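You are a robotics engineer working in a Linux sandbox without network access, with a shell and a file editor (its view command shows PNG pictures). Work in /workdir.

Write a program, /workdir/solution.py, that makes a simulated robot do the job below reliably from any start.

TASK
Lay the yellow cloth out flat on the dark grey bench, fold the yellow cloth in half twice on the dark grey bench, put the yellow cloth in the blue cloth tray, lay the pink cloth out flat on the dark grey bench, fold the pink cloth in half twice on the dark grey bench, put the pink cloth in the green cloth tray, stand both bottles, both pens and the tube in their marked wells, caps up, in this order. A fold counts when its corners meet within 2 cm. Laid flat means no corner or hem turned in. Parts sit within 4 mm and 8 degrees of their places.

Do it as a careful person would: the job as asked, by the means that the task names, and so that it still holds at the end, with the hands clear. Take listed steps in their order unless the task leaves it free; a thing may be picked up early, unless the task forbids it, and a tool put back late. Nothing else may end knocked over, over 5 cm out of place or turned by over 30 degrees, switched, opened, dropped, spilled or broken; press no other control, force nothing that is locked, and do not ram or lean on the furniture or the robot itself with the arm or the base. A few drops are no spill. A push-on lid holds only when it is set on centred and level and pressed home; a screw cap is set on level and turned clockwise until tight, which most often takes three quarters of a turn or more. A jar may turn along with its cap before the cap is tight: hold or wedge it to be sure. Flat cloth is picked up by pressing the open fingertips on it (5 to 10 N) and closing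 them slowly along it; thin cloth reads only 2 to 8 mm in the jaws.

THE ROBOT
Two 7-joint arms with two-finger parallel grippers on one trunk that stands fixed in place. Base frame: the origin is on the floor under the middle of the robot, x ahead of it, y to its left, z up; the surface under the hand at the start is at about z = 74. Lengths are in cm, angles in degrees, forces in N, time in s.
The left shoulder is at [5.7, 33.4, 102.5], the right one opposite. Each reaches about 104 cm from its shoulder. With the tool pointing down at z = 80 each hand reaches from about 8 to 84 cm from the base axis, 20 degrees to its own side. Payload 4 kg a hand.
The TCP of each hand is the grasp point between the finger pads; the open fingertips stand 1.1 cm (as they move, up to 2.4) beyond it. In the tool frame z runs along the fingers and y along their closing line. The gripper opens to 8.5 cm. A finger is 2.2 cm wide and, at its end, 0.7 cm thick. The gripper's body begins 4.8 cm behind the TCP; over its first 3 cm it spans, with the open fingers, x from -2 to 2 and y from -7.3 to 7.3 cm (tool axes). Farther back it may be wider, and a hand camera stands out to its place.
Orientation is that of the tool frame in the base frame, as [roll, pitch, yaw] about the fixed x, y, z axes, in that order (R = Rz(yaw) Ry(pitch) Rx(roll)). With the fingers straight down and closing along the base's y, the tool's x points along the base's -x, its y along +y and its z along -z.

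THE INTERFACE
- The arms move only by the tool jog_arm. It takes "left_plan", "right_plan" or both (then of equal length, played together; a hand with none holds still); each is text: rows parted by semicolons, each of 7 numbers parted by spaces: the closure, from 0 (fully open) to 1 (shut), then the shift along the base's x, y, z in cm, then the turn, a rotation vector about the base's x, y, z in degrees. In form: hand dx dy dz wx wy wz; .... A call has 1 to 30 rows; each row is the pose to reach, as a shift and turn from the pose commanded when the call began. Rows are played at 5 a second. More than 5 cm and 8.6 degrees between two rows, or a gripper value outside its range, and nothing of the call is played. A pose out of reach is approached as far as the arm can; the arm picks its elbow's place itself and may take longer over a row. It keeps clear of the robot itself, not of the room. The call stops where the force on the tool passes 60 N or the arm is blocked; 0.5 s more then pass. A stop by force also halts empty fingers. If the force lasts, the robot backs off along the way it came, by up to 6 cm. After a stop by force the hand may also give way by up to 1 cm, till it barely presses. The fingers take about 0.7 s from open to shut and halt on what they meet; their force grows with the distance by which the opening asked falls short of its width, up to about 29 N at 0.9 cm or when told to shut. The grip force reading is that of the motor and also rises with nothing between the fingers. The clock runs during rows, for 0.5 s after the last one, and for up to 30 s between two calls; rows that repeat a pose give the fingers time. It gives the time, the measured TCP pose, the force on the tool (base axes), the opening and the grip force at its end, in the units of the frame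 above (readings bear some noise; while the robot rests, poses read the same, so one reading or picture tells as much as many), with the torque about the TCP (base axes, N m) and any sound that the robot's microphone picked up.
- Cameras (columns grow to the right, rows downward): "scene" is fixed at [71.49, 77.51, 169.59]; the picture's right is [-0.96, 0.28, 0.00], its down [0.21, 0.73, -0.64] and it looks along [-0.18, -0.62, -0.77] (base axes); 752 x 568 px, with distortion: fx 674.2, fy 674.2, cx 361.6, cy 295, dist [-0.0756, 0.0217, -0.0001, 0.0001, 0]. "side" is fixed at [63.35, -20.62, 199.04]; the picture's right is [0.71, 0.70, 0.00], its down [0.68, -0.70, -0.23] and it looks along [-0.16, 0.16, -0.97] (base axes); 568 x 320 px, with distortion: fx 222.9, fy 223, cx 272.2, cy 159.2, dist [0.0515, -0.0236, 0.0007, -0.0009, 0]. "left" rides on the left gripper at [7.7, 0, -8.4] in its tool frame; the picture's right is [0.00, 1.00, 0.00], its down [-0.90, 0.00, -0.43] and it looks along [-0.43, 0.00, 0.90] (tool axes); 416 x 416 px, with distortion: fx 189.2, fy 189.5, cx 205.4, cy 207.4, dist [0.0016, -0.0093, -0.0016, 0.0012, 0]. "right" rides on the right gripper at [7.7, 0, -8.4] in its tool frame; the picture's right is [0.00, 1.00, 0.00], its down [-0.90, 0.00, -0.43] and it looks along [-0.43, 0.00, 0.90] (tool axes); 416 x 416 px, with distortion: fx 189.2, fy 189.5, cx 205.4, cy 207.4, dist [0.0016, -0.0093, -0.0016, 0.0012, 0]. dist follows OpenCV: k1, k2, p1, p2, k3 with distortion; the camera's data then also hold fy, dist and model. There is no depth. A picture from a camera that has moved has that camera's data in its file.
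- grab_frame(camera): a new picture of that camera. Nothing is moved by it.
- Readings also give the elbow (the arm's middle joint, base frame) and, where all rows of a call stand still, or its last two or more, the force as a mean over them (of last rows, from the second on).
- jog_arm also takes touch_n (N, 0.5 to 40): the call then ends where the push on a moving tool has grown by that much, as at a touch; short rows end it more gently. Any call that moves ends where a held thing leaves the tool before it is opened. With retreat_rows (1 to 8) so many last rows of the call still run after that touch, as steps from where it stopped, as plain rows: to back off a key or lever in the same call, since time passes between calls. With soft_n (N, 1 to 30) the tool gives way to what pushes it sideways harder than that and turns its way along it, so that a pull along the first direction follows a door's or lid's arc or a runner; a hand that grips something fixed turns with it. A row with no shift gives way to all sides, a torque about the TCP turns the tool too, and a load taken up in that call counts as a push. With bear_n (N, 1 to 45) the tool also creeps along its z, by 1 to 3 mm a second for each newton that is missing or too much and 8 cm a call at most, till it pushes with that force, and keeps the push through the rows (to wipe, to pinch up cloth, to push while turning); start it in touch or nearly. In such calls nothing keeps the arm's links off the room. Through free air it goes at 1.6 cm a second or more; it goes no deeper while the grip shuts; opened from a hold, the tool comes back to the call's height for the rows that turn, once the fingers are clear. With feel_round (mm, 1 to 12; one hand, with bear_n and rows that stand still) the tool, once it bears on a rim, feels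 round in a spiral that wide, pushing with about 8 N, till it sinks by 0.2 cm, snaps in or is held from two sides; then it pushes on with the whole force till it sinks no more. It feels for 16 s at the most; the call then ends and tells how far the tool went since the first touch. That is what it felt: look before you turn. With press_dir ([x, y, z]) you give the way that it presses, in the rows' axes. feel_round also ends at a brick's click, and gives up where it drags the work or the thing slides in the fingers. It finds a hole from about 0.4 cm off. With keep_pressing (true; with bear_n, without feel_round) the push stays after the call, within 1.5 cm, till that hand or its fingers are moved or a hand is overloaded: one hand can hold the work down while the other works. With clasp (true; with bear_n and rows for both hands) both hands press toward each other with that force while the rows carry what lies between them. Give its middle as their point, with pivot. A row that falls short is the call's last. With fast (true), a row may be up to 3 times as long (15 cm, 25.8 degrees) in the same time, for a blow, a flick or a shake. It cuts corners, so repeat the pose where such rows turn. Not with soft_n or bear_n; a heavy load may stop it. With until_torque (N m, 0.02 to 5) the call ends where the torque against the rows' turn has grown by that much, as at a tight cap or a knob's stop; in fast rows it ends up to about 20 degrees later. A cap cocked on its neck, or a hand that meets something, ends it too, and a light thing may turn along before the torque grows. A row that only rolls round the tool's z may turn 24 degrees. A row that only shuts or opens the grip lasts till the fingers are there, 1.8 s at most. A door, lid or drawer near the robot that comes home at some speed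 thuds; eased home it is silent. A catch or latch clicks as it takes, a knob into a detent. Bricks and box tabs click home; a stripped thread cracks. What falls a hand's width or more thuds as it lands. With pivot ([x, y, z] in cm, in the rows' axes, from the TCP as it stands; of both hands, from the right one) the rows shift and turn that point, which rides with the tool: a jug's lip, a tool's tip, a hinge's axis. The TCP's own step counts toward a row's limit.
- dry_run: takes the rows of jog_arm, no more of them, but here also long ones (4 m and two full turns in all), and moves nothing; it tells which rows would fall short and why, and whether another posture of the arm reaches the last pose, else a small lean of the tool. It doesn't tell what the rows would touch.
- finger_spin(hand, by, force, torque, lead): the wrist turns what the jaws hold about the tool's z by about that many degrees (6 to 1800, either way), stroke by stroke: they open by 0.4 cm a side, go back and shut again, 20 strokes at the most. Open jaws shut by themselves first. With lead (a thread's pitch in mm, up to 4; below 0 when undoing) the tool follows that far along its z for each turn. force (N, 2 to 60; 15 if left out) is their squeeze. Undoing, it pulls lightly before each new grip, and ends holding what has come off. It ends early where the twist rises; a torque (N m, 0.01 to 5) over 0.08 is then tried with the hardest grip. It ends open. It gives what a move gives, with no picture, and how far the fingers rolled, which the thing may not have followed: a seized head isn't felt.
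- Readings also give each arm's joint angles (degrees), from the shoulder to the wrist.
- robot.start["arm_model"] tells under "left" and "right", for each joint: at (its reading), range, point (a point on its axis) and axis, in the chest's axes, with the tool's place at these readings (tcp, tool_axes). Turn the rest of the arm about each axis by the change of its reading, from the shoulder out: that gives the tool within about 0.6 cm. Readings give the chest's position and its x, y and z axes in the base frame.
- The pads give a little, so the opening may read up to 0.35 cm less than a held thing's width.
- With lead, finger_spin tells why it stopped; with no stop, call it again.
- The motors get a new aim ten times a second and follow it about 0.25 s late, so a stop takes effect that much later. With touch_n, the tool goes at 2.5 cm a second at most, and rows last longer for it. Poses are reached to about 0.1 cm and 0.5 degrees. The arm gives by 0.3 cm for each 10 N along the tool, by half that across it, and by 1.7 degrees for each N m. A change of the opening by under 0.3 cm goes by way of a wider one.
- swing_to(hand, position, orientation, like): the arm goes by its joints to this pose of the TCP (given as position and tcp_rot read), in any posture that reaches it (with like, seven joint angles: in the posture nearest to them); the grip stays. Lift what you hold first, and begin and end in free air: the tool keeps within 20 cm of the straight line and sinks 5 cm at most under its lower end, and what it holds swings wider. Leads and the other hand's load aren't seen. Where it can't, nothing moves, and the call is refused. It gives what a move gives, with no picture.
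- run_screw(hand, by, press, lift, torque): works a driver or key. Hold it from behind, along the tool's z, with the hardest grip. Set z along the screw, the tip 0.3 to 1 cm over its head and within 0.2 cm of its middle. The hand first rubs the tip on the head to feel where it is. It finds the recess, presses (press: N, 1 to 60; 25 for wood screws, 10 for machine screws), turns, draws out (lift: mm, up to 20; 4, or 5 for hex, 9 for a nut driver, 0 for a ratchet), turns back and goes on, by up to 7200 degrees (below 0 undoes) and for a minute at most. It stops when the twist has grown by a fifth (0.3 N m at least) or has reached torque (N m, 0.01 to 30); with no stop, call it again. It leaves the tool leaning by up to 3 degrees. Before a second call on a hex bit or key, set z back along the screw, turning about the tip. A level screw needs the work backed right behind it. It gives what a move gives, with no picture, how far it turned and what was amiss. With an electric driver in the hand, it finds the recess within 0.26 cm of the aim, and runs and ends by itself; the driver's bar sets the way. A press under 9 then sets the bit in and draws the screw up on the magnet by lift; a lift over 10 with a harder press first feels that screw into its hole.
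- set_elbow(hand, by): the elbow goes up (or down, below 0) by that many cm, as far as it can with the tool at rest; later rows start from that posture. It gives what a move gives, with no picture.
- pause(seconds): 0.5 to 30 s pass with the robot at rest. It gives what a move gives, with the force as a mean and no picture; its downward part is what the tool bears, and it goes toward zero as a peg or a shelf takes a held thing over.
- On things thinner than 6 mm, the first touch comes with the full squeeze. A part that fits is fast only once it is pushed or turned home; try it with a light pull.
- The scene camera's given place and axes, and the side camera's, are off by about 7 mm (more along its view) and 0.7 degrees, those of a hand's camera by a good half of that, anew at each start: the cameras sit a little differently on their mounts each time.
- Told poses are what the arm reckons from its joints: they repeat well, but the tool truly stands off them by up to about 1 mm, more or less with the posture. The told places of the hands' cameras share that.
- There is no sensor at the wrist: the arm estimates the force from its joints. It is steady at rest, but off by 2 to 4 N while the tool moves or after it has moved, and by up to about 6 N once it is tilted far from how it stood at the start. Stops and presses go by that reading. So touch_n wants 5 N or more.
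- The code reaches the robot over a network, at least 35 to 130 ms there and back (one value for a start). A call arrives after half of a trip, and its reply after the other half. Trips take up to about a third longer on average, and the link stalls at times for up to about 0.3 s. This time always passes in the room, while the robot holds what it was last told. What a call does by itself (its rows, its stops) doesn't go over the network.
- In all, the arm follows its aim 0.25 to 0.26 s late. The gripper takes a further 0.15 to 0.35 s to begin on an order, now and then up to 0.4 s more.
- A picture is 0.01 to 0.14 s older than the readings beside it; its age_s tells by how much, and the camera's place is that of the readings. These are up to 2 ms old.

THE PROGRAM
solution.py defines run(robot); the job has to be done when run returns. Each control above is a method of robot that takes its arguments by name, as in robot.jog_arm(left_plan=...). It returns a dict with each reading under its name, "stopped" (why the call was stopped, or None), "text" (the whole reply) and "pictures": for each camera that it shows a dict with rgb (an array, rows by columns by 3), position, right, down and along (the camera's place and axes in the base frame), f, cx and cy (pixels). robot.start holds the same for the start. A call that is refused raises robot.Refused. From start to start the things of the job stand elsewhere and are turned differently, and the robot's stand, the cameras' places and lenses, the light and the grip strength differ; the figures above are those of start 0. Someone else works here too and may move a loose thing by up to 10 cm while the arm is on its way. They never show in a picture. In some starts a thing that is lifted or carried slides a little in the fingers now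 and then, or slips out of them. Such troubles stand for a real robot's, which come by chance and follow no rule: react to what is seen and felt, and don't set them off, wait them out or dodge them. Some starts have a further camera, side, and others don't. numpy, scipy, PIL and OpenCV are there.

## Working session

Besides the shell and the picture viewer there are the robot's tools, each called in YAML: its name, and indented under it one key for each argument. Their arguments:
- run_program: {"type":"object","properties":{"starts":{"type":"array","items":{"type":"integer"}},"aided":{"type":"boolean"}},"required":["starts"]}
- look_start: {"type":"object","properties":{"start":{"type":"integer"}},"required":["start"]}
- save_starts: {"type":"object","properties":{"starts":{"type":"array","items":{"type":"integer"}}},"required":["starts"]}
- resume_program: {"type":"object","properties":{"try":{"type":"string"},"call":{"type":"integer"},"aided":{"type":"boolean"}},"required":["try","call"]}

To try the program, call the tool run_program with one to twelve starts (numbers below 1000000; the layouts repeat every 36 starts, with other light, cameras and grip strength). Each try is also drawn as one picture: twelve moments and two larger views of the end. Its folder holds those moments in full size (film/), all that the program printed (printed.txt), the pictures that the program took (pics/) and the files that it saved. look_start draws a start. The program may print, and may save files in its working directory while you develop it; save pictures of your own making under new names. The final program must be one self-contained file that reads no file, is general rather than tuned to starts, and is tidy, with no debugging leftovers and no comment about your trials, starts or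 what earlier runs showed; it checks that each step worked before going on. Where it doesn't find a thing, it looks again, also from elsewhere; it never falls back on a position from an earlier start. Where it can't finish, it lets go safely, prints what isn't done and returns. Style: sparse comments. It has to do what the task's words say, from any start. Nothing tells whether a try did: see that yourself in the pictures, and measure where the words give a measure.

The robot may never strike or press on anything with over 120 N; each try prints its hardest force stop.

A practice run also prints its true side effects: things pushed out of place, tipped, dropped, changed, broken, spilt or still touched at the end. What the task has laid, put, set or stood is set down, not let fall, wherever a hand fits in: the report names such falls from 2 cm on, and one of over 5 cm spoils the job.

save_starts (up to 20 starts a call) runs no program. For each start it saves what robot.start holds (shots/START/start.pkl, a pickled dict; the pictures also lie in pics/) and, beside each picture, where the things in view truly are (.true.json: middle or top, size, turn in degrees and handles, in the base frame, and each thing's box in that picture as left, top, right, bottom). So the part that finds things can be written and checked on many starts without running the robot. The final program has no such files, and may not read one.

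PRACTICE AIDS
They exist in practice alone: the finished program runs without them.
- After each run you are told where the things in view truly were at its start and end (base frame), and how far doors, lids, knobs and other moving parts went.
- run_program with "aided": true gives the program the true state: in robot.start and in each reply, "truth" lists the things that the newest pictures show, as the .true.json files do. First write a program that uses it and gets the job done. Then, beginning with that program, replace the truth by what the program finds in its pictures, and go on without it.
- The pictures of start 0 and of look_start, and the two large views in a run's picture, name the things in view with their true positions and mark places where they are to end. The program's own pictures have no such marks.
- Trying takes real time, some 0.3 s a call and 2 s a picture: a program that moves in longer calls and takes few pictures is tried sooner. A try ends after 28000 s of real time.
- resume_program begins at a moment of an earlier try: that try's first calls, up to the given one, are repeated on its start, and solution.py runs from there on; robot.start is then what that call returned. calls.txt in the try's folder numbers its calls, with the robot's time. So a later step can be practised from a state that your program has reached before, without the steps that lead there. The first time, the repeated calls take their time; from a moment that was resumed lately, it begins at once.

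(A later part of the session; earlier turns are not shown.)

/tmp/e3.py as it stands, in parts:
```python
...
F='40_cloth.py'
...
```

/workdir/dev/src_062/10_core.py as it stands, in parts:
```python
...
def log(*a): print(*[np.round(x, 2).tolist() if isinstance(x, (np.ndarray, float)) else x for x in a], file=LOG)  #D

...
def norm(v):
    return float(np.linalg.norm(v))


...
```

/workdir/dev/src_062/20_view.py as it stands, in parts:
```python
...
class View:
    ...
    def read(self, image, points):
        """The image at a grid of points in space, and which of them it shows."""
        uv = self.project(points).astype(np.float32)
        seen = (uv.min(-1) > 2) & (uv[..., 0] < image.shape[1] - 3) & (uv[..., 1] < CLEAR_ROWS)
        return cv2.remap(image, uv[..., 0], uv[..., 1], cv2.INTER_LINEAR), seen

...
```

```bash
cd /workdir && cat > dev/f11.py <<'E'
import sys,re,glob,ast,numpy as np
np.set_printoptions(precision=1,suppress=True,linewidth=220,sign=' ')
rows=[]
for run in sys.argv[1:]:
 for d in sorted(glob.glob(f'runs/{run}_start*')):
    L=open(d+'/log.txt').read().split('\n'); fresh=False
    for i,l in enumerate(L):
        if l.startswith('FOLD True'): fresh=True
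        if l.startswith('FOLD False') and fresh and '[(' in l:
            n=[x for x in L[:i] if x.startswith('#')][-1].split()[0]
            prev=[x for x in L[:i] if x.startswith('SEEN')][-1]
            c0=np.array(ast.literal_eval(prev.split(' at ')[1]))
            plan=ast.literal_eval(l[l.index('[('):]); P=np.array([p[0] for p in plan])
            sg=np.sign(c0[:,0].mean()-P[:,0].mean())   # direction crease->hem in x
            hem=int(np.argmax(sg*P[:,0]))
            o=np.argsort(-c0[:,1])
            cands=[(a,b) for a in o[:2] for b in o[2:] if (a-b)%2]
            if len(cands)!=2: continue
            top=max(cands,key=lambda p:c0[p[0],2]+c0[p[1],2]); bot=min(cands,key=lambda p:c0[p[0],2]+c0[p[1],2])
            order=[top[0],bot[0],bot[1],top[1]]
            dd=c0[list(top),:2]-c0[list(bot),:2]
            w=None;drop=None;q=None;mid=[]
            for x in L[i+1:]:
                if x.startswith('MIDDLE'): mid.append(x.split()[2:4])
                if x.startswith('#') and 'jog' in x:
                    ww=re.findall(r'w(\d+\.\d+)/',x); zz=re.findall(r' [lr] \S+ \S+ (\S+) y',x)
                    if len(zz)==2: z=np.mean([float(v) for v in zz])
                    if w is None and len(ww)==2 and min(map(float,ww))<0.7: w=[float(v) for v in ww]
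                if x.startswith('SPY hanging') and '[[' in x:
                    c=np.array(ast.literal_eval(x[x.index('[['):]))[order]; drop=z-c[:,2]
                if x.startswith('SEEN'):
                    c=np.array(ast.literal_eval(x.split(' at ')[1])); q=max(np.linalg.norm(a[:2]-b[:2]) for a in c for b in c); break
            if w is None: continue
            fresh=False
            rows.append((w[hem]>=0.28,d[5:].replace('_start','/').ljust(8),n.ljust(5),'LR'[hem],'%+d'%sg,'T+' if order[0]%2 else 'T-','w hem %.2f cr %.2f'%(w[hem],w[1-hem]),'over',sg*dd[:,0],'shift',dd[:,1],'hemtip %.1f'%(sg*(c0[list(bot),0].mean()-P[hem,0])),'x %.0f'%P[:,0].mean(),'lean',[p[2][0] for p in plan],'yaw',[p[1] for p in plan],'drop',drop,'q',q and round(q,1)))
for r in sorted(rows,key=lambda r:(r[0],r[1])): print(*r)
E
python3 dev/f11.py 054 062
```

```text
False 054/10   #135  L -1 T- w hem 0.24 cr 0.35 over [ 0.7  0.2] shift [ 0.3  0. ] hemtip 0.2 x 46 lean [16.0, -16.0] yaw [180, -180] drop None q 27.3
False 054/10   #252  L -1 T- w hem 0.27 cr 0.32 over [ 0.2 -0. ] shift [ 0.7  0.2] hemtip 0.5 x 46 lean [16.0, -16.0] yaw [179, -181] drop None q 27.3
False 054/12   #166  L -1 T+ w hem 0.24 cr 0.36 over [ 0.1 -0. ] shift [-0.5 -0.6] hemtip 0.7 x 47 lean [16.0, -16.0] yaw [182, -178] drop None q 27.5
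False 054/15   #124  R +1 T+ w hem 0.23 cr 0.31 over [-0.1  0.1] shift [-0.4 -0.6] hemtip 0.7 x 51 lean [16.0, -16.0] yaw [181, -179] drop None q 27.0
False 054/15   #305  R +1 T- w hem 0.23 cr 0.31 over [ 0.1  0.2] shift [ 0.2  0.2] hemtip 0.6 x 51 lean [16.0, -16.0] yaw [181, -179] drop None q 27.1
False 054/15   #467  R +1 T- w hem 0.23 cr 0.31 over [-0.4 -0.1] shift [ 0.4  0.4] hemtip 0.8 x 51 lean [16.0, -16.0] yaw [182, -178] drop None q 26.2
False 054/19   #121  L -1 T+ w hem 0.25 cr 0.32 over [ 0.4 -0.6] shift [-0.2 -0.4] hemtip 0.7 x 47 lean [16.0, -16.0] yaw [180, -180] drop None q 27.5
False 054/27   #420  R +1 T- w hem 0.24 cr 0.32 over [-0.1 -0.2] shift [ 0.1  0.1] hemtip 1.2 x 51 lean [16.0, -16.0] yaw [180, -180] drop None q 27.0
False 054/27   #591  R +1 T- w hem 0.24 cr 0.32 over [-0.3 -0.1] shift [ 0.4  0.2] hemtip 0.9 x 51 lean [16.0, -16.0] yaw [180, -180] drop None q 27.3
False 054/31   #161  R +1 T- w hem 0.23 cr 0.35 over [-0.2 -0.4] shift [ 0.2  0.6] hemtip 1.1 x 51 lean [16.0, -16.0] yaw [180, -180] drop None q 27.4
False 054/38   #124  R +1 T+ w hem 0.24 cr 0.29 over [-0.3 -0.2] shift [-0.7 -0.5] hemtip 1.0 x 51 lean [16.0, -16.0] yaw [181, -179] drop None q 26.9
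False 054/38   #635  R +1 T+ w hem 0.24 cr 0.33 over [ 0.5 -0.1] shift [-0.7 -0.7] hemtip 0.7 x 51 lean [16.0, -16.0] yaw [179, -181] drop None q 27.3
False 054/45   #535  R +1 T- w hem 0.22 cr 0.33 over [ 0.1  0.2] shift [ 0.5  0.6] hemtip 0.7 x 43 lean [16.0, -16.0] yaw [181, -179] drop None q 27.5
False 054/53   #357  L -1 T+ w hem 0.24 cr 0.32 over [ 0.2  0.3] shift [-0.1 -0.5] hemtip 0.6 x 46 lean [16.0, -16.0] yaw [181, -179] drop None q 27.4
False 054/53   #499  L -1 T- w hem 0.24 cr 0.32 over [ 1.6  0.1] shift [ 2.2 -0.1] hemtip -0.2 x 47 lean [16.0, -16.0] yaw [180, -180] drop None q 27.2
False 054/6    #139  R +1 T- w hem 0.25 cr 0.19 over [-0.2  0.1] shift [ 0.7  0.9] hemtip 0.9 x 43 lean [16.0, -16.0] yaw [181, -179] drop None q 27.0
False 054/6    #299  R +1 T+ w hem 0.25 cr 0.31 over [-0.1  0.3] shift [-0.3  0.1] hemtip 0.8 x 43 lean [16.0, -16.0] yaw [179, -181] drop None q 27.4
False 054/6    #434  R +1 T+ w hem 0.25 cr 0.31 over [-0.3  0.2] shift [-0.5 -0.2] hemtip 0.8 x 43 lean [16.0, -16.0] yaw [181, -179] drop None q 27.5
False 054/6    #552  R +1 T+ w hem 0.25 cr 0.31 over [ 0.   0.1] shift [-0.4 -0.2] hemtip 0.8 x 43 lean [16.0, -16.0] yaw [180, -180] drop None q 27.3
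False 062/132  #297  R +1 T- w hem 0.24 cr 0.53 over [-1.  -0.2] shift [ 0.4  0.6] hemtip 1.1 x 47 lean [16.0, -16.0] yaw [181, -179] drop None q 22.3
False 062/132  #406  R +1 T- w hem 0.24 cr 0.53 over [-0.1  0.2] shift [ 0.5  0.1] hemtip 0.9 x 47 lean [16.0, -16.0] yaw [180, -180] drop [ 11.2  14.   14.   12.2] q 3.0
False 062/133  #180  L -1 T+ w hem 0.24 cr 0.40 over [ 0.4  6.2] shift [ 0.3 -1. ] hemtip -3.0 x 46 lean [16.0, -16.0] yaw [179, -181] drop [ 12.3  14.3  14.3  12.8] q 5.5
False 062/136  #369  R +1 T- w hem 0.25 cr 0.32 over [ 0.1  0.1] shift [ 0.   0.5] hemtip 0.6 x 47 lean [16.0, -16.0] yaw [180, -180] drop [ 11.   14.5  14.9  11.9] q 5.7
False 062/138  #282  R +1 T- w hem 0.27 cr 0.45 over [ 0.4  0. ] shift [ 0.4  0.5] hemtip 0.7 x 47 lean [16.0, -16.0] yaw [179, -181] drop [ 11.1  14.   14.2  11.8] q 5.4
False 062/138  #388  R +1 T- w hem 0.24 cr 0.36 over [-0.4 -0.1] shift [-0.2  0.3] hemtip 1.0 x 47 lean [16.0, -16.0] yaw [180, -180] drop [ 11.5  14.   14.2  11.8] q 6.4
False 062/139  #300  R +1 T+ w hem 0.24 cr 0.40 over [-0.3  0.1] shift [-0.8 -0.8] hemtip 0.9 x 51 lean [16.0, -16.0] yaw [179, -181] drop [ 12.1  14.8  14.9  12.7] q 3.6
False 062/139  #472  R +1 T- w hem 0.24 cr 0.44 over [-0.1 -0.4] shift [ 0.1  1.2] hemtip 1.2 x 51 lean [16.0, -16.0] yaw [180, -180] drop None q None
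False 062/140  #324  R +1 T+ w hem 0.23 cr 0.34 over [ 0.2  0. ] shift [-0.4 -0.8] hemtip 0.7 x 47 lean [16.0, -16.0] yaw [180, -180] drop [ 11.2  14.1  14.1  12.6] q 5.8
False 062/141  #225  R +1 T+ w hem 0.23 cr 0.55 over [-0.1 -0.5] shift [-0.4  0.1] hemtip 1.0 x 43 lean [16.0, -16.0] yaw [180, -180] drop [ 11.1  14.   14.   11.6] q 4.3
False 062/141  #520  R +1 T- w hem 0.23 cr 0.20 over [ 7.3  0.2] shift [ 5.1 -0.1] hemtip -3.0 x 43 lean [16.0, -16.0] yaw [181, -179] drop None q 28.6
False 062/142  #83   R +1 T+ w hem 0.24 cr 0.32 over [-0.4  0.2] shift [-1.  -0.2] hemtip 0.7 x 47 lean [16.0, -16.0] yaw [180, -180] drop [ 11.6  14.4  14.4  12.6] q 3.3
False 062/142  #175  R +1 T- w hem 0.24 cr 0.32 over [ 0.1 -0.1] shift [-0.5 -0.1] hemtip 0.6 x 47 lean [16.0, -16.0] yaw [181, -179] drop [ 11.   17.1  17.1  11.9] q 11.2
False 062/142  #366  R +1 T+ w hem 0.24 cr 0.32 over [ 0.  -0.4] shift [-1.  -0.7] hemtip 1.0 x 47 lean [16.0, -16.0] yaw [179, -181] drop None q None
False 062/143  #241  L -1 T+ w hem 0.23 cr 0.30 over [-0.3  0.2] shift [-0.8 -0.4] hemtip 0.9 x 47 lean [16.0, -16.0] yaw [179, -181] drop None q 24.4
True 054/10   #381  L -1 T+ w hem 0.65 cr 0.41 over [ 0.1  0.4] shift [-0.1  0. ] hemtip 0.5 x 46 lean [16.0, -16.0] yaw [180, -180] drop [ 13.5  14.5  14.2  14.3] q 1.2
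True 054/19   #269  L -1 T+ w hem 0.50 cr 0.36 over [ 0.2  0.1] shift [-1.  -0.6] hemtip 0.7 x 47 lean [16.0, -16.0] yaw [180, -180] drop [ 13.2  14.5  14.5  14.3] q 1.0
True 054/19   #402  L -1 T+ w hem 0.43 cr 0.32 over [ 0.1  0.1] shift [-0.7 -0.8] hemtip 0.8 x 47 lean [16.0, -16.0] yaw [180, -180] drop [  9.8  14.4  14.4  14.1] q 4.6
True 054/22   #102  L -1 T+ w hem 0.48 cr 0.40 over [ 0.2  0.3] shift [-0.1 -0.3] hemtip 0.3 x 46 lean [16.0, -16.0] yaw [181, -179] drop [ 13.4  14.5  14.5  14.5] q 1.2
True 054/27   #116  R +1 T- w hem 0.35 cr 0.35 over [ 0.5 -0.1] shift [-0.3  0.1] hemtip 1.0 x 51 lean [16.0, -16.0] yaw [180, -180] drop [ 13.5  14.1  14.8  14.3] q 0.9
True 054/31   #324  R +1 T+ w hem 0.67 cr 0.32 over [-0.1  0.1] shift [ 0.1  0.1] hemtip 0.9 x 51 lean [16.0, -16.0] yaw [180, -180] drop [ 13.6  14.7  14.8  14.2] q 1.0
True 054/38   #319  R +1 T+ w hem 0.53 cr 0.33 over [ 0.2  0.1] shift [ 0.  -0.1] hemtip 0.7 x 51 lean [16.0, -16.0] yaw [178, -182] drop [ 13.3  14.4  14.6  14.4] q 0.8
True 054/38   #486  R +1 T- w hem 0.53 cr 0.35 over [ 0.2 -0.1] shift [-0.3  0.6] hemtip 1.0 x 51 lean [16.0, -16.0] yaw [180, -180] drop None q 7.9
True 054/45   #293  R +1 T- w hem 0.44 cr 0.37 over [-0.3 -1.5] shift [-0.9  0.3] hemtip 0.8 x 43 lean [16.0, -16.0] yaw [180, -180] drop [ 13.2  14.5  14.5  13.7] q 1.6
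True 054/53   #235  L -1 T+ w hem 0.52 cr 0.36 over [-0.8 -0. ] shift [-0.7 -0.5] hemtip 0.8 x 47 lean [16.0, -16.0] yaw [182, -178] drop [ 13.4  14.6  14.6  14.2] q 1.1
True 054/8    #190  R +1 T- w hem 0.55 cr 0.31 over [-0.2  0.2] shift [ 0.3  0.4] hemtip 1.0 x 45 lean [16.0, -16.0] yaw [181, -179] drop [ 13.9  14.7  14.7  14.1] q 1.3
True 054/8    #323  R +1 T+ w hem 0.62 cr 0.31 over [ 0.1  0.5] shift [-0.5  0.2] hemtip 0.9 x 45 lean [16.0, -16.0] yaw [180, -180] drop [ 13.5  14.8  14.8  14.2] q 2.0
True 062/133  #350  L -1 T- w hem 0.44 cr 0.33 over [-0.7 -0. ] shift [-0.2 -0.1] hemtip 0.8 x 47 lean [16.0, -16.0] yaw [180, -180] drop [ 13.5  14.7  14.4  13.9] q 3.3
True 062/134  #138  L -1 T+ w hem 0.35 cr 0.32 over [-0.1  0.4] shift [-0.5 -0.5] hemtip 0.8 x 47 lean [16.0, -16.0] yaw [180, -180] drop [ 13.7  15.   14.9  14.5] q 1.5
True 062/134  #253  R +1 T- w hem 0.35 cr 0.35 over [ 0.2 -0.4] shift [ 0.9  0.5] hemtip 0.7 x 53 lean [16.0, -16.0] yaw [180, -180] drop [ 13.9  14.7  15.   14.2] q 1.7
True 062/135  #100  L -1 T+ w hem 0.39 cr 0.45 over [ 1.1  0.5] shift [-1.  -1.1] hemtip 0.2 x 51 lean [16.0, -16.0] yaw [179, -181] drop [ 12.1  15.   14.4  14.5] q 2.0
True 062/135  #223  R +1 T- w hem 0.57 cr 0.33 over [ 0.1  0.3] shift [ 0.   0.2] hemtip 0.8 x 51 lean [16.0, -16.0] yaw [179, -181] drop [ 13.8  14.9  14.8  14.5] q 1.5
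True 062/136  #124  R +1 T- w hem 0.43 cr 0.32 over [ 0.1 -0.1] shift [ 0.2  0.1] hemtip 0.8 x 47 lean [16.0, -16.0] yaw [179, -181] drop [ 14.2  15.2  15.2  14.8] q 1.2
True 062/137  #220  R +1 T+ w hem 0.40 cr 0.32 over [ 0.6 -0.1] shift [-0.2 -0.2] hemtip 0.8 x 47 lean [16.0, -16.0] yaw [179, -181] drop [ 13.   14.5  14.5  14.1] q 1.5
True 062/137  #383  R +1 T- w hem 0.36 cr 0.29 over [ 0.1 -0.6] shift [-0.1 -0.5] hemtip 0.9 x 47 lean [16.0, -16.0] yaw [179, -181] drop [ 13.9  14.2  14.8  14.2] q 1.9
True 062/138  #169  L -1 T- w hem 0.39 cr 0.36 over [-0.1  0.3] shift [ 0.4  0.4] hemtip 0.6 x 47 lean [16.0, -16.0] yaw [181, -179] drop [ 13.7  14.8  14.9  14.2] q 1.6
True 062/139  #123  R +1 T+ w hem 1.36 cr 0.44 over [ 0.4 -0.2] shift [-0.4 -0.5] hemtip 0.8 x 51 lean [16.0, -16.0] yaw [182, -178] drop [ 12.3  17.2  17.2  14.7] q 9.4
True 062/140  #139  R +1 T- w hem 0.61 cr 0.34 over [ 0.9  0.9] shift [ 0.6  0.9] hemtip -0.5 x 48 lean [16.0, -16.0] yaw [180, -180] drop [ 13.9  14.7  14.7  13.2] q 2.0
True 062/140  #495  R +1 T- w hem 0.34 cr 0.34 over [ 0.1  0.3] shift [ 0.6  0.7] hemtip 0.5 x 47 lean [16.0, -16.0] yaw [181, -179] drop [ 13.7  14.2  14.5  12.2] q 6.0
True 062/143  #341  L -1 T+ w hem 0.30 cr 0.53 over [-0.9 -0.2] shift [-0.7 -0.3] hemtip 0.7 x 47 lean [16.0, -16.0] yaw [181, -179] drop [ 13.7  15.   14.7  14.2] q 1.5
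True 062/143  #459  R +1 T+ w hem 0.53 cr 0.27 over [-0.3 -0.2] shift [-0.3 -0.1] hemtip 1.2 x 53 lean [24.0, -8.0] yaw [180, -180] drop [ 14.   14.9  15.   14.7] q 1.4
```

```bash
cd /workdir && cat dev/pk.py; for x in "062_start140 495" "062_start133 350" "054_start19 402" "062_start137 220"; do set -- $x; echo == $x; awk -v n="#$2" '$1==n{f=1} f&&c<34{print substr($0,1,260); c++}' runs/$1/log.txt | grep -E "SPY|SEEN|grab|NOSE|GATHER|STOWED"; done
```

```text
# pk.py size x0 y0 x1 y1 RUN:call ...  pictures taken at these calls
import sys,glob,os,cv2,numpy as np
S=int(sys.argv[1]); x0,y0,x1,y1=map(int,sys.argv[2:6]); ims=[]
for a in sys.argv[6:]:
    run,n=a.split(':'); run=glob.glob('/workdir/runs/'+run)[0]
    L=open(run+'/log.txt').read().splitlines()
    grabs=[int(l.split()[0][1:]) for l in L if l.startswith('#') and ' grab ' in l]
    fs=sorted(glob.glob(run+'/pics/*.png'),key=lambda f:int(os.path.basename(f).split('_')[0])); fs=fs[len(fs)-len(grabs):]
    k=max(i for i,g in enumerate(grabs) if g<=int(n))
    im=cv2.imread(fs[k])[y0:y1,x0:x1]
    im=cv2.resize(im,(S,int(S*(y1-y0)/(x1-x0))),interpolation=cv2.INTER_CUBIC).astype(np.float32)
    im=np.clip(im+1.0*(im-cv2.GaussianBlur(im,(0,0),S/30)),0,255).astype(np.uint8)
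    cv2.putText(im,a[-12:],(3,12),0,.4,(0,0,255)); ims.append(im)
cols=min(len(ims),max(1,1500//S)); ims+=[ims[0]*0]*(-len(ims)%cols)
cv2.imwrite('/workdir/v/a.png',np.vstack([np.hstack(ims[i:i+cols]) for i in range(0,len(ims),cols)]))
== 062_start140 495
#497 grab 1s t=1186.7 left  
#498 grab 1s t=1186.7 right  
GATHER 0.34 0.34 []
#506 grab 2s t=1217.5 scene  
SPY hanging 90.7 [[59.1, 15.7, 77.5], [58.9, 14.2, 77.0], [58.8, 14.1, 76.7], [59.4, 12.6, 79.0]]
#511 grab 1s t=1228.8 left  
#512 grab 1s t=1228.8 right  
SEEN pink area 189 notch 0.67 [13.2, 14.1, 13.8, 13.5] dent 0.32 une 0.03 whole  TRUE 0.26 75.9 [0.5, 0.3, 5.8, 6.0] at [[59.1, 0.9, 74.6], [58.8, 1.0, 74.2], [59.0, 0.8, 74.1], [56.2, -4.3, 74.1]]
#514 grab 1s t=1231.4 right  
NOSE [51.97, -12.79] [-0.02, -1.0] lacking -0.91
== 062_start133 350
#352 grab 1s t=802.4 left  
#353 grab 1s t=802.4 right  
GATHER 0.44 0.33 []
#361 grab 2s t=827.3 scene  
SPY hanging 90.6 [[45.4, 17.0, 77.7], [45.3, 13.2, 77.3], [45.4, 15.6, 76.8], [45.3, 15.9, 76.5]]
#366 grab 1s t=836.3 left  
#367 grab 1s t=836.3 right  
SEEN yellow area 188 notch 0.51 [14.2, 13.4, 13.2, 13.4] dent 0.22 une 0.03 whole  TRUE 0.27 75.5 [2.8, 2.6, 0.6, 1.0] at [[45.5, 1.9, 75.0], [46.7, -0.5, 74.1], [45.4, 1.8, 74.1], [45.2, 2.4, 74.2]]
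#370 grab 1s t=841.3 right  
NOSE [51.9, -11.6] [-0.0, -1.0] lacking -0.7
== 054_start19 402
#402 grab 1s t=951.1 right  
SEEN pink area 376 notch 0.33 [13.7, 27.4, 13.3, 27.4] dent 0.25 whole  TRUE 0.51 74.9 [27.4, 0.8, 27.3, 0.8] at [[39.8, -24.3, 74.2], [40.0, 3.1, 74.4], [40.1, 3.8, 74.1], [39.9, -23.5, 74.1]]
#410 grab 1s t=983.5 left  
#411 grab 1s t=983.5 right  
#419 grab 2s t=1000.4 scene  
SPY hanging 90.7 [[32.6, 8.4, 77.1], [35.9, 15.4, 81.4], [33.1, 9.7, 76.8], [33.5, 9.2, 76.8]]
#424 grab 1s t=1010.1 left  
#425 grab 1s t=1010.1 right  
== 062_start137 220
#222 grab 1s t=531.8 left  
#223 grab 1s t=531.8 right  
GATHER 0.32 0.4 []
#231 grab 2s t=571.4 scene  
SPY hanging 90.5 [[52.9, 24.3, 76.6], [53.3, 24.1, 76.6], [53.5, 22.3, 77.0], [53.0, 25.4, 78.1]]
#236 grab 1s t=581.1 left  
#237 grab 1s t=581.1 right  
SEEN yellow area 193 notch 1.26 [14.5, 13.2, 13.4, 14.3] dent 0.22 une 0.05 whole  TRUE 0.26 76.4 [0.3, 1.3, 0.5, 1.2] at [[53.0, 11.7, 74.4], [53.2, 11.5, 74.3], [53.8, 10.4, 74.1], [53.7, 10.7, 74.5]]
```

```bash
cd /workdir && python3 dev/pk.py 370 108 130 308 330 062_start140:511 062_start140:512 062_start133:366 062_start133:367 054_start19:424 054_start19:425 062_start136:140 062_start136:141 && cp v/a.png v/b.png && python3 dev/pk.py 490 0 0 752 568 062_start140:506 062_start133:361 054_start19:419 && python3 -c "
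import cv2,numpy as np
a=cv2.imread('v/b.png');b=cv2.imread('v/a.png');w=max(a.shape[1],b.shape[1])
p=lambda x:np.pad(x,((0,0),(0,w-x.shape[1]),(0,0)))
cv2.imwrite('v/a.png',np.vstack([p(a),p(b)]))"
```

```text
(no output)
```

View /workdir/v/a.png

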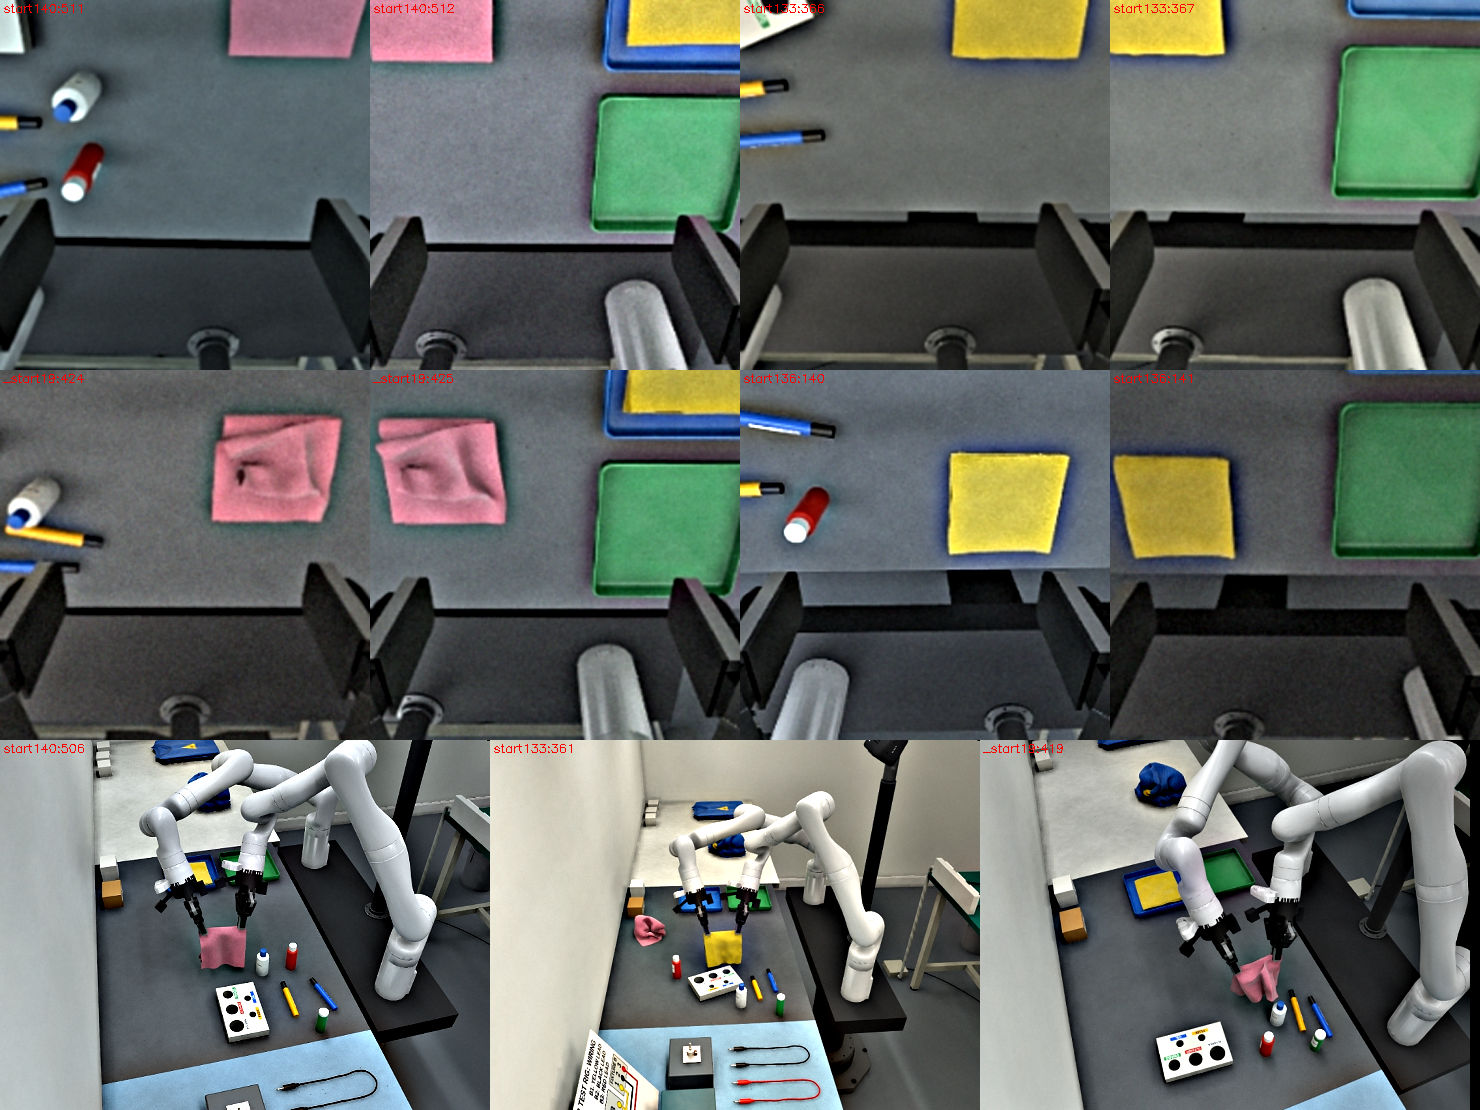

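```bash
cd /workdir && cat > dev/f12.py <<'E'
import sys,re,glob,ast,numpy as np
rows=[]
for run in sys.argv[1:]:
 for d in sorted(glob.glob(f'runs/{run}_start*')):
    L=open(d+'/log.txt').read().split('\n'); fresh=False
    for i,l in enumerate(L):
        if l.startswith('FOLD True'): fresh=True
        if l.startswith('FOLD False') and fresh and '[(' in l:
            n=[x for x in L[:i] if x.startswith('#')][-1].split()[0]
            prev=[x for x in L[:i] if x.startswith('SEEN')][-1]
            c0=np.array(ast.literal_eval(prev.split(' at ')[1]))
            plan=ast.literal_eval(l[l.index('[('):]); P=np.array([p[0] for p in plan])
            sg=np.sign(c0[:,0].mean()-P[:,0].mean()); hem=int(np.argmax(sg*P[:,0]))
            st=[];w=None
            for x in L[i+1:]:
                if x.startswith('#') and 'jog' in x:
                    m=re.findall(r' [lr] (\S+) (\S+) (\S+) y\S+ l\S+ F(\S+) w(\S+)/(\d+)',x)
                    if len(m)==2:
                        st.append(m[hem])
                        if min(float(a[4]) for a in m)<0.7: w=float(m[hem][4]); break
                if x.startswith('SEEN'): break
            if w is None: continue
            fresh=False
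            o=np.argsort(-c0[:,1]); cands=[(a,b) for a in o[:2] for b in o[2:] if (a-b)%2]
            if len(cands)!=2: continue
            top=max(cands,key=lambda p:c0[p[0],2]+c0[p[1],2]); bot=min(cands,key=lambda p:c0[p[0],2]+c0[p[1],2])
            y=float(st[-4][1])
            rows.append(('LR'[hem],w>=0.28,d[5:].replace('_start','/').ljust(8),n.ljust(5),'T+' if top[0]%2 else 'T-','top-y %5.2f bot-y %5.2f'%(c0[list(top),1].mean()-y,c0[list(bot),1].mean()-y),' | '.join('z%s F%s w%s/%s'%s[2:] for s in st[-4:])))
for r in sorted(rows): print(*r)
E
python3 dev/f12.py 054 062
```

```text
L False 054/10   #135  T- top-y -0.05 bot-y -0.20 z76.6 F-1,1,8 w4.56/2 | z76.8 F-1,-1,7 w1.27/1 | z76.8 F1,-2,2 w1.24/0 | z76.8 F-1,-2,3 w0.24/33
L False 054/10   #252  T- top-y  0.10 bot-y -0.35 z76.5 F-1,2,8 w4.56/2 | z76.8 F-2,-1,7 w1.32/2 | z76.8 F-0,-2,3 w1.27/2 | z76.8 F0,0,3 w0.27/32
L False 054/12   #166  T+ top-y  0.20 bot-y  0.75 z76.5 F-0,2,9 w4.61/2 | z76.8 F0,1,8 w1.24/1 | z76.8 F1,1,2 w1.24/0 | z76.8 F0,0,3 w0.24/24
L False 054/19   #121  T+ top-y -0.05 bot-y  0.25 z76.5 F-1,0,10 w4.57/2 | z76.8 F-2,1,8 w1.22/2 | z76.8 F0,1,2 w1.19/1 | z76.8 F-1,1,4 w0.25/30
L False 054/53   #357  T+ top-y -0.15 bot-y  0.15 z76.5 F-3,3,8 w4.56/0 | z76.8 F-1,2,8 w1.28/2 | z76.8 F-1,1,1 w1.24/0 | z76.8 F-2,2,2 w0.24/35
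L False 054/53   #499  T- top-y -0.05 bot-y -1.10 z76.5 F-3,3,8 w4.52/1 | z76.8 F-1,2,9 w1.16/2 | z76.8 F-1,2,3 w1.08/0 | z76.8 F-1,2,4 w0.24/35
L False 062/133  #180  T+ top-y -0.20 bot-y  0.15 z76.4 F-0,1,8 w4.51/1 | z76.5 F-1,0,8 w2.44/1 | z77.0 F-0,0,-0 w2.44/0 | z77.0 F0,0,0 w0.24/34
L False 062/143  #241  T+ top-y -0.20 bot-y  0.40 z76.5 F0,-1,7 w4.52/0 | z76.7 F1,-0,9 w2.51/2 | z77.2 F1,-0,0 w2.47/0 | z77.2 F0,-0,-0 w0.23/42
L True 054/10   #381  T+ top-y  0.05 bot-y  0.10 z76.5 F-1,-1,9 w4.32/2 | z76.7 F1,0,7 w1.32/3 | z76.7 F1,-2,2 w1.27/2 | z76.8 F-1,-0,4 w0.65/10
L True 054/19   #269  T+ top-y -0.35 bot-y  0.45 z76.5 F-0,1,8 w4.54/1 | z76.7 F-0,3,9 w1.30/3 | z76.8 F0,1,3 w1.19/1 | z76.8 F1,0,3 w0.50/30
L True 054/19   #402  T+ top-y -0.20 bot-y  0.55 z76.5 F-1,2,7 w4.54/1 | z76.7 F1,-1,8 w1.19/1 | z76.8 F2,-1,3 w1.19/1 | z76.7 F1,2,4 w0.43/30
L True 054/22   #102  T+ top-y  0.10 bot-y  0.30 z76.7 F-2,1,10 w4.56/2 | z76.9 F2,1,7 w1.24/1 | z77.0 F1,-1,0 w1.20/0 | z77.0 F1,-1,-2 w0.48/38
L True 054/53   #235  T+ top-y -0.35 bot-y  0.25 z76.5 F-1,3,8 w4.52/1 | z76.7 F-2,1,7 w1.24/1 | z76.8 F-0,0,4 w1.24/0 | z76.8 F-1,1,3 w0.52/35
L True 062/133  #350  T- top-y  0.25 bot-y  0.40 z76.5 F1,2,7 w4.51/1 | z76.7 F-1,2,9 w2.49/1 | z77.0 F-0,1,-1 w2.44/0 | z77.0 F-1,2,-0 w0.44/34
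L True 062/134  #138  T+ top-y -0.20 bot-y  0.30 z76.6 F-2,0,8 w4.56/2 | z76.7 F-1,1,7 w2.48/2 | z77.2 F-1,-1,0 w2.43/0 | z77.2 F-1,-1,-0 w0.35/36
L True 062/135  #100  T+ top-y -0.40 bot-y  0.65 z76.5 F1,2,7 w4.53/1 | z76.7 F3,0,7 w2.52/2 | z77.0 F1,-0,-2 w2.49/0 | z77.2 F0,-1,-1 w0.39/13
L True 062/138  #169  T- top-y  0.30 bot-y -0.10 z76.5 F0,1,5 w4.53/1 | z76.7 F1,-0,8 w2.37/2 | z77.2 F-1,1,1 w2.79/0 | z77.2 F1,1,2 w0.39/29
L True 062/143  #341  T+ top-y -0.05 bot-y  0.45 z76.5 F0,-1,8 w4.52/1 | z76.7 F2,1,8 w2.55/2 | z77.2 F1,-0,-1 w2.51/0 | z77.2 F1,-0,0 w0.30/43
R False 054/15   #124  T+ top-y -0.35 bot-y  0.15 z76.5 F1,-2,8 w4.56/1 | z76.7 F-0,1,8 w1.29/2 | z76.8 F-1,1,3 w1.29/1 | z76.8 F1,-1,4 w0.23/43
R False 054/15   #305  T- top-y -0.15 bot-y -0.35 z76.6 F-0,-3,9 w4.56/1 | z76.9 F1,1,8 w1.29/1 | z76.9 F0,1,3 w1.25/1 | z76.9 F1,-2,2 w0.23/44
R False 054/15   #467  T- top-y  0.05 bot-y -0.35 z76.6 F-1,0,8 w4.52/1 | z76.8 F-0,2,8 w1.25/2 | z76.9 F-1,2,4 w1.25/1 | z76.8 F2,-0,2 w0.23/44
R False 054/27   #420  T- top-y -0.15 bot-y -0.25 z76.6 F-2,-2,8 w4.56/1 | z76.8 F0,-1,7 w1.27/1 | z76.9 F0,-1,2 w1.27/1 | z76.8 F-1,-2,3 w0.24/42
R False 054/27   #591  T- top-y  0.05 bot-y -0.25 z76.6 F-2,-2,8 w4.51/1 | z76.8 F1,-4,7 w1.19/2 | z76.8 F1,-3,4 w1.19/0 | z76.8 F0,-1,3 w0.24/42
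R False 054/31   #161  T- top-y  0.00 bot-y -0.40 z76.6 F-1,-2,9 w4.55/1 | z76.8 F-0,-3,9 w1.25/2 | z76.8 F0,-2,3 w1.25/0 | z76.9 F-0,-1,3 w0.23/36
R False 054/38   #124  T+ top-y -0.20 bot-y  0.40 z76.5 F-1,-1,9 w4.51/1 | z76.7 F-1,1,8 w1.23/2 | z76.8 F-1,0,2 w1.21/1 | z76.8 F-1,0,4 w0.24/42
R False 054/38   #635  T+ top-y -0.15 bot-y  0.55 z76.6 F-1,1,9 w4.51/1 | z76.8 F-1,-1,9 w1.23/1 | z76.9 F0,-0,2 w1.21/1 | z76.8 F-0,-1,3 w0.24/42
R False 054/45   #535  T- top-y  0.00 bot-y -0.55 z76.6 F-3,-0,8 w4.55/2 | z76.9 F-0,-2,9 w1.29/1 | z76.9 F0,-1,3 w1.26/0 | z76.8 F-0,-0,4 w0.22/41
R False 054/6    #139  T- top-y  0.35 bot-y -0.45 z76.5 F-2,-2,8 w4.56/1 | z76.7 F0,-0,8 w1.24/3 | z76.8 F0,0,3 w1.21/1 | z76.8 F-0,-3,3 w0.25/40
R False 054/6    #299  T+ top-y  0.30 bot-y  0.40 z76.6 F-0,-2,7 w4.53/1 | z76.9 F1,-2,7 w1.21/1 | z76.9 F1,-0,3 w1.15/0 | z76.9 F1,-1,-0 w0.25/40
R False 054/6    #434  T+ top-y -0.15 bot-y  0.20 z76.5 F0,-2,7 w4.53/1 | z76.7 F1,-2,6 w1.21/1 | z76.8 F1,-1,2 w1.21/0 | z76.8 F0,-2,2 w0.25/41
R False 054/6    #552  T+ top-y -0.05 bot-y  0.25 z76.7 F-1,-2,7 w4.50/0 | z76.8 F-0,-1,9 w1.21/1 | z76.9 F-1,-1,3 w1.21/0 | z76.8 F0,-2,2 w0.25/41
R False 062/132  #297  T- top-y -0.05 bot-y -0.55 z76.5 F-2,-2,7 w4.56/1 | z76.7 F-1,-0,8 w2.45/2 | z76.9 F2,-2,-1 w2.81/0 | z77.0 F-1,-0,-1 w0.24/29
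R False 062/132  #406  T- top-y -0.05 bot-y -0.35 z76.5 F-1,-1,8 w4.61/2 | z76.7 F0,-1,9 w2.57/3 | z77.1 F-0,-0,-1 w2.47/0 | z77.1 F-0,2,-2 w0.24/29
R False 062/136  #369  T- top-y -0.15 bot-y -0.40 z76.6 F-1,-2,8 w4.54/0 | z76.8 F0,-1,8 w2.48/2 | z77.1 F-0,1,1 w2.45/0 | z77.2 F1,-2,3 w0.25/30
R False 062/138  #282  T- top-y  0.20 bot-y -0.25 z76.7 F1,-0,10 w2.43/3 | z77.1 F0,-1,0 w2.31/0 | z77.1 F1,-0,1 w0.84/0 | z77.1 F1,0,1 w0.27/5
R False 062/138  #388  T- top-y -0.10 bot-y -0.15 z76.6 F0,-1,9 w4.59/2 | z76.8 F0,-1,9 w2.43/1 | z77.3 F2,-1,-1 w2.85/0 | z77.3 F2,-0,1 w0.24/28
R False 062/139  #300  T+ top-y -0.25 bot-y  0.55 z76.7 F-2,-3,8 w4.60/1 | z76.8 F-1,-2,8 w2.40/1 | z77.3 F-1,-2,0 w2.84/0 | z77.3 F-1,-2,0 w0.24/21
R False 062/139  #472  T- top-y  0.50 bot-y -0.15 z76.7 F-1,-0,8 w4.56/0 | z76.9 F-1,-1,8 w2.44/2 | z77.2 F-0,0,-1 w2.76/0 | z77.2 F-0,0,-1 w0.24/21
R False 062/140  #324  T+ top-y  0.00 bot-y  0.60 z76.6 F-1,1,6 w4.52/1 | z76.8 F2,4,8 w2.51/2 | z77.2 F1,1,0 w2.43/0 | z77.2 F1,-0,1 w0.23/23
R False 062/141  #225  T+ top-y  0.05 bot-y  0.20 z76.6 F-2,0,9 w4.52/1 | z76.8 F-1,1,8 w2.55/2 | z77.0 F1,-0,-3 w2.49/0 | z77.1 F2,-1,-3 w0.23/34
R False 062/141  #520  T- top-y  0.00 bot-y -2.50 z76.5 F-0,-1,8 w4.52/1 | z76.7 F1,-3,8 w2.55/2 | z77.2 F1,-0,-1 w2.52/0 | z77.2 F1,-0,-1 w0.23/34
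R False 062/142  #175  T- top-y -0.50 bot-y -0.20 z76.7 F1,-0,8 w4.56/0 | z76.9 F1,1,8 w2.52/2 | z77.3 F3,0,-0 w2.48/0 | z77.3 F2,0,0 w0.24/38
R False 062/142  #366  T+ top-y -0.50 bot-y  0.35 z76.5 F2,0,8 w4.60/1 | z76.7 F1,1,8 w2.60/3 | z77.1 F2,1,-1 w2.52/0 | z77.2 F2,0,-0 w0.24/38
R False 062/142  #83   T+ top-y -0.55 bot-y  0.05 z76.6 F-2,0,7 w4.52/1 | z76.8 F0,-0,9 w2.48/1 | z77.3 F0,0,1 w2.44/0 | z77.2 F0,1,1 w0.24/38
R True 054/27   #116  T- top-y -0.35 bot-y -0.25 z76.6 F-2,-2,8 w4.51/1 | z76.8 F1,-1,8 w1.32/1 | z76.8 F2,1,2 w1.27/0 | z76.8 F-1,-1,3 w0.35/42
R True 054/31   #324  T+ top-y  0.05 bot-y -0.05 z76.6 F-2,-2,8 w4.52/1 | z76.8 F-0,-2,8 w1.25/2 | z76.9 F-0,-1,3 w1.25/1 | z76.9 F-0,-1,2 w0.67/14
R True 054/38   #319  T+ top-y  0.05 bot-y  0.10 z76.6 F-1,-1,8 w4.55/1 | z76.8 F-1,-1,9 w1.28/2 | z76.9 F-0,-0,3 w1.23/0 | z76.8 F-0,0,2 w0.53/42
R True 054/38   #486  T- top-y  0.20 bot-y  0.05 z76.5 F-3,-1,9 w4.55/1 | z76.8 F0,0,7 w1.32/2 | z76.8 F-1,0,2 w1.32/1 | z76.8 F-0,-0,4 w0.53/27
R True 054/45   #293  T- top-y -0.20 bot-y  0.10 z76.6 F-1,-1,7 w4.55/1 | z76.8 F-1,-2,9 w1.26/1 | z76.9 F0,-1,2 w1.26/0 | z76.9 F0,0,3 w0.44/41
R True 054/8    #190  T- top-y  0.00 bot-y -0.35 z76.6 F-2,-0,8 w4.56/1 | z76.8 F-1,1,9 w1.33/1 | z76.9 F1,2,3 w1.29/0 | z76.8 F-0,2,4 w0.55/6
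R True 054/8    #323  T+ top-y -0.25 bot-y -0.10 z76.6 F0,1,8 w4.56/1 | z76.8 F-1,1,8 w1.29/1 | z76.8 F1,2,2 w1.29/1 | z76.8 F-1,1,3 w0.62/10
R True 062/134  #253  T- top-y  0.25 bot-y -0.45 z76.5 F-2,-3,10 w4.56/1 | z76.7 F0,-2,6 w2.53/2 | z77.2 F-0,-2,0 w2.48/0 | z77.3 F0,-4,1 w0.35/36
R True 062/135  #223  T- top-y  0.20 bot-y  0.10 z76.5 F-1,0,8 w4.53/2 | z76.7 F1,0,8 w2.52/1 | z77.2 F1,2,-1 w2.49/0 | z77.2 F1,2,-0 w0.57/9
R True 062/136  #124  T- top-y -0.10 bot-y -0.25 z76.6 F-2,-3,9 w4.54/1 | z76.8 F-2,0,9 w2.56/2 | z77.2 F2,0,1 w2.48/0 | z77.3 F2,0,-0 w0.43/30
R True 062/137  #220  T+ top-y  0.15 bot-y  0.35 z76.6 F-1,-0,7 w4.51/1 | z76.8 F-1,-1,8 w2.52/2 | z77.0 F-0,-0,-0 w2.48/0 | z77.1 F-2,-0,-0 w0.40/37
R True 062/137  #383  T- top-y  0.00 bot-y  0.30 z76.6 F-3,-2,8 w4.56/2 | z76.8 F0,-2,7 w2.48/1 | z77.2 F-1,-1,-1 w2.44/0 | z77.2 F-0,0,0 w0.36/37
R True 062/139  #123  T+ top-y -0.30 bot-y  0.15 z76.5 F-2,-4,8 w5.32/5 | z76.8 F0,-3,8 w2.40/1 | z77.3 F0,-2,-1 w2.36/0 | z77.2 F0,-2,-0 w1.36/17
R True 062/140  #139  T- top-y  0.55 bot-y -0.20 z76.6 F-1,0,8 w4.60/1 | z76.7 F1,1,8 w2.55/1 | z77.2 F-1,-0,0 w2.51/0 | z77.2 F-0,-0,2 w0.61/7
R True 062/140  #495  T- top-y  0.50 bot-y -0.15 z76.6 F0,0,8 w4.52/1 | z76.7 F0,-0,10 w2.62/3 | z77.1 F0,-1,0 w2.51/0 | z77.2 F-1,0,1 w0.34/23
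R True 062/143  #459  T+ top-y  0.00 bot-y  0.20 z76.6 F-0,-0,7 w4.56/1 | z76.8 F-1,-1,8 w2.43/1 | z77.1 F0,-0,1 w2.39/0 | z77.1 F-0,0,-0 w0.53/43
```

```bash
cd /workdir && sed -n '/class Patch/,/def roughness/p' src/30_shape.py | head -150
```

```text
class Patch:
    """A cloth's outline and creases, as it lies on the bench."""

    def __init__(self, views, colour, z, mask, seen):
        self.views, self.colour, self.level = views, colour, z
        cells = outline(mask)
        self.mask = cv2.fillPoly(np.zeros(MAP_SHAPE, np.uint8), [cells[:, ::-1].copy()], 1)
        self.rim = MAP_CORNER + CELL * cells
        self.area = float(self.mask.sum()) * CELL ** 2
        self.middle = MAP_CORNER + CELL * np.argwhere(self.mask).mean(0)
        self.whole = not (cv2.dilate(self.mask, np.ones((5, 5))) > seen).any()
        self.depth = CELL * cv2.distanceTransform(self.mask, cv2.DIST_L2, 5)
        self.slopes, count = np.zeros((2, *MAP_SHAPE)), np.zeros(MAP_SHAPE)
        for view in views:
            light, shown = view.from_above(np.log(view.hsv[..., 2] + 0.05), z)
            shown = cv2.erode((shown & (view.from_above(view.shade(colour), z)[0] > 0)).astype(np.uint8), np.ones((7, 7)))
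            self.slopes += np.array(np.gradient(cv2.GaussianBlur(light, (0, 0), 1.5))) / CELL * shown
            count += shown
        self.slopes /= np.maximum(count, 1)

    @staticmethod
    def sample(image, points):
        cells = np.clip(np.round((np.asarray(points) - MAP_CORNER) / CELL).astype(int), 0, np.array(MAP_SHAPE) - 1)
        return image[..., cells[..., 0], cells[..., 1]]

    def slopes_round(self, xy, radius):
        offsets = np.argwhere(np.ones((21, 21))) / 10 - 1
        return self.sample(self.slopes, xy + radius * offsets[np.hypot(*offsets.T) <= 1])

    def roughness(self, xy, radius=3.2):
```

```bash
cd /workdir && sed -n '/def roughness/,$p' src/30_shape.py | head -150
```

```text
    def roughness(self, xy, radius=3.2):
        return float(np.percentile(np.hypot(*self.slopes_round(xy, radius)), 90))

    @cached_property
    def unevenness(self):
        return float(np.percentile(np.hypot(*self.slopes)[self.depth > min(1.2, self.depth.max() / 2)], 98))

    def over_creases(self, xy):
        """The direction that crosses the creases round a place."""
        slopes = self.slopes_round(xy, 3.5)
        return np.linalg.eigh(slopes @ slopes.T)[1][:, 1]

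    def walk(self, index, way):
        """Rim points from one on, in one direction."""
        return self.rim[(index + way * np.arange(len(self.rim) // 2)) % len(self.rim)]

    @cached_property
    def corners(self):
        """The square corners of the rim, each with the directions and lengths of its two straight edges."""
        ahead, behind = np.roll(self.rim, -12, 0) - self.rim, np.roll(self.rim, 12, 0) - self.rim
        bend = np.sum(ahead * behind, 1) / np.linalg.norm(ahead, axis=1).clip(0.1) / np.linalg.norm(behind, axis=1).clip(0.1)
        convex = self.sample(self.mask, self.rim + (ahead + behind) / 3) > 0
        found = []
        for i in np.flatnonzero(convex & (bend > -0.5) & (bend == np.max([np.roll(bend, k) for k in range(-10, 11)], axis=0))):
            lines, runs = [], []
            for way in (1, -1):
                points = self.walk(i, way)
                near = points[5:30].astype(np.float32)
                along = cv2.fitLine(near, cv2.DIST_L2, 0, 0.01, 0.01)[:2, 0].astype(float)
                lines.append((along * np.sign(along @ (near[-1] - near[0])), near.mean(0)))
                ends = range(10, len(points), 2)
                stray = (np.abs((points[:n] - points[0]) @ across(unit(points[n] - points[0]))).max() for n in ends)
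                last = next((n for n, s in zip(ends, stray) if s > 0.55 + 0.02 * n * CELL), ends[-1])
                runs.append(norm(points[last - 4] - points[0]))
            edges = [along for along, _ in lines]
            if abs(edges[0] @ edges[1]) < 0.3 and min(runs) > 3.5:
                xy = np.linalg.solve([across(e) for e in edges], [across(e) @ on for e, on in lines])
                if norm(xy - self.rim[i]) < 1.0 and all(norm(xy - c.xy) > 2 for c in found):
                    found.append(Corner(xy, int(i), edges, runs))
        for k, xy in enumerate(self.quad if self.dent < 0.9 else ()):  # a tip that is turned in hides its corner
            i = int(np.argmin(np.linalg.norm(self.rim - xy, axis=1)))
            hems = sorted((self.quad[j % 4] - xy for j in (k - 1, k + 1)), key=lambda hem: -unit(hem) @ (self.walk(i, 1)[30] - xy))
            if norm(self.rim[i] - xy) < 2.4 and abs(unit(hems[0]) @ unit(hems[1])) < 0.15 and all(norm(xy - c.xy) > 3 for c in found):
                found.append(Corner(xy, i, [unit(hem) for hem in hems], [norm(hem) for hem in hems]))
        return found

    @cached_property
    def quad(self):
        """Corners of the four straight lines that fit the rim best."""
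        box = cv2.boxPoints(cv2.minAreaRect(self.rim.astype(np.float32))).astype(float)
        for _ in range(2):
            lines = []
            for a, b in zip(box, np.roll(box, -1, 0)):
                along, normal = unit(b - a), across(unit(b - a))
                t, off = (self.rim - a) @ along, (self.rim - a) @ normal
                near = self.rim[(t > 2) & (t < norm(b - a) - 2) & (np.abs(off) < 2.5)]
                if len(near) > 10:
                    fit = cv2.fitLine(near.astype(np.float32), cv2.DIST_L1, 0, 0.01, 0.01)[:, 0].astype(float)
                    normal, a = across(fit[:2]), fit[2:]
                lines.append((normal, normal @ a))
            pairs = [(lines[k - 1], lines[k]) for k in range(4)]
            if min(abs(across(p[0]) @ q[0]) for p, q in pairs) < 0.7:
                break
            box = np.array([np.linalg.solve([p[0], q[0]], [p[1], q[1]]) for p, q in pairs])
        return box

    @cached_property
    def sides(self):
        return np.linalg.norm(np.roll(self.quad, -1, 0) - self.quad, axis=1)

    @cached_property
    def middles(self):
        return (self.quad + np.roll(self.quad, -1, 0)) / 2

    @cached_property
    def partings(self):
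        """How far the rim and its four straight lines part at most: along the sides, and at the corners too."""
        border = np.concatenate([np.linspace(a, b, 100) for a, b in zip(self.quad, np.roll(self.quad, -1, 0))])
        apart = np.linalg.norm(border[:, None] - self.rim, axis=-1)
        gaps = np.concatenate([apart.min(1), apart.min(0)])
        from_corner = np.linalg.norm(np.concatenate([border, self.rim])[:, None] - self.quad, axis=-1).min(1)
        return float(gaps[from_corner > 3.5].max(initial=0)), float(gaps.max())

    @property
    def dent(self):
        return self.partings[0]

    def spans(self, length, width, slack, dent, notch):
        """Whether the outline is a neat rectangle of this size."""
        sides = np.roll(self.sides, int(self.sides[::2].sum() < self.sides[1::2].sum()))
        return self.whole and np.abs(sides - [length, width] * 2).max() < slack and self.dent < dent and self.partings[1] < notch

    def notch(self, corner, hems):
        """Where the two hems near a corner would meet, and how far the cloth falls short of that place."""
        normals, offsets = [across(hem) for hem in hems], []
        for hem, normal in zip(hems, normals):
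            along, off = (self.rim - corner) @ hem, (self.rim - corner) @ normal
            near = off[(along > 3) & (along < 8) & (np.abs(off) < 1.5)]
            if len(near) < 10:
                return None
            offsets.append(np.median(near))
        meeting = corner + np.linalg.solve(normals, offsets)
        return meeting, float(((self.rim - meeting) @ unit(hems[0] + hems[1])).min())


def find_patch(views, colour, z):
    shade, seen = blend(views, [v.shade(colour) for v in views], z)
    mask = cv2.morphologyEx((shade > 0).astype(np.uint8), cv2.MORPH_CLOSE, np.ones((3, 3)))
    mask = next(blobs(cv2.morphologyEx(mask, cv2.MORPH_OPEN, np.ones((2, 2)), anchor=(0, 0)) & mask), None)
    return Patch(views, colour, z, mask, seen) if mask is not None and mask.sum() * CELL ** 2 > 60 else None
```

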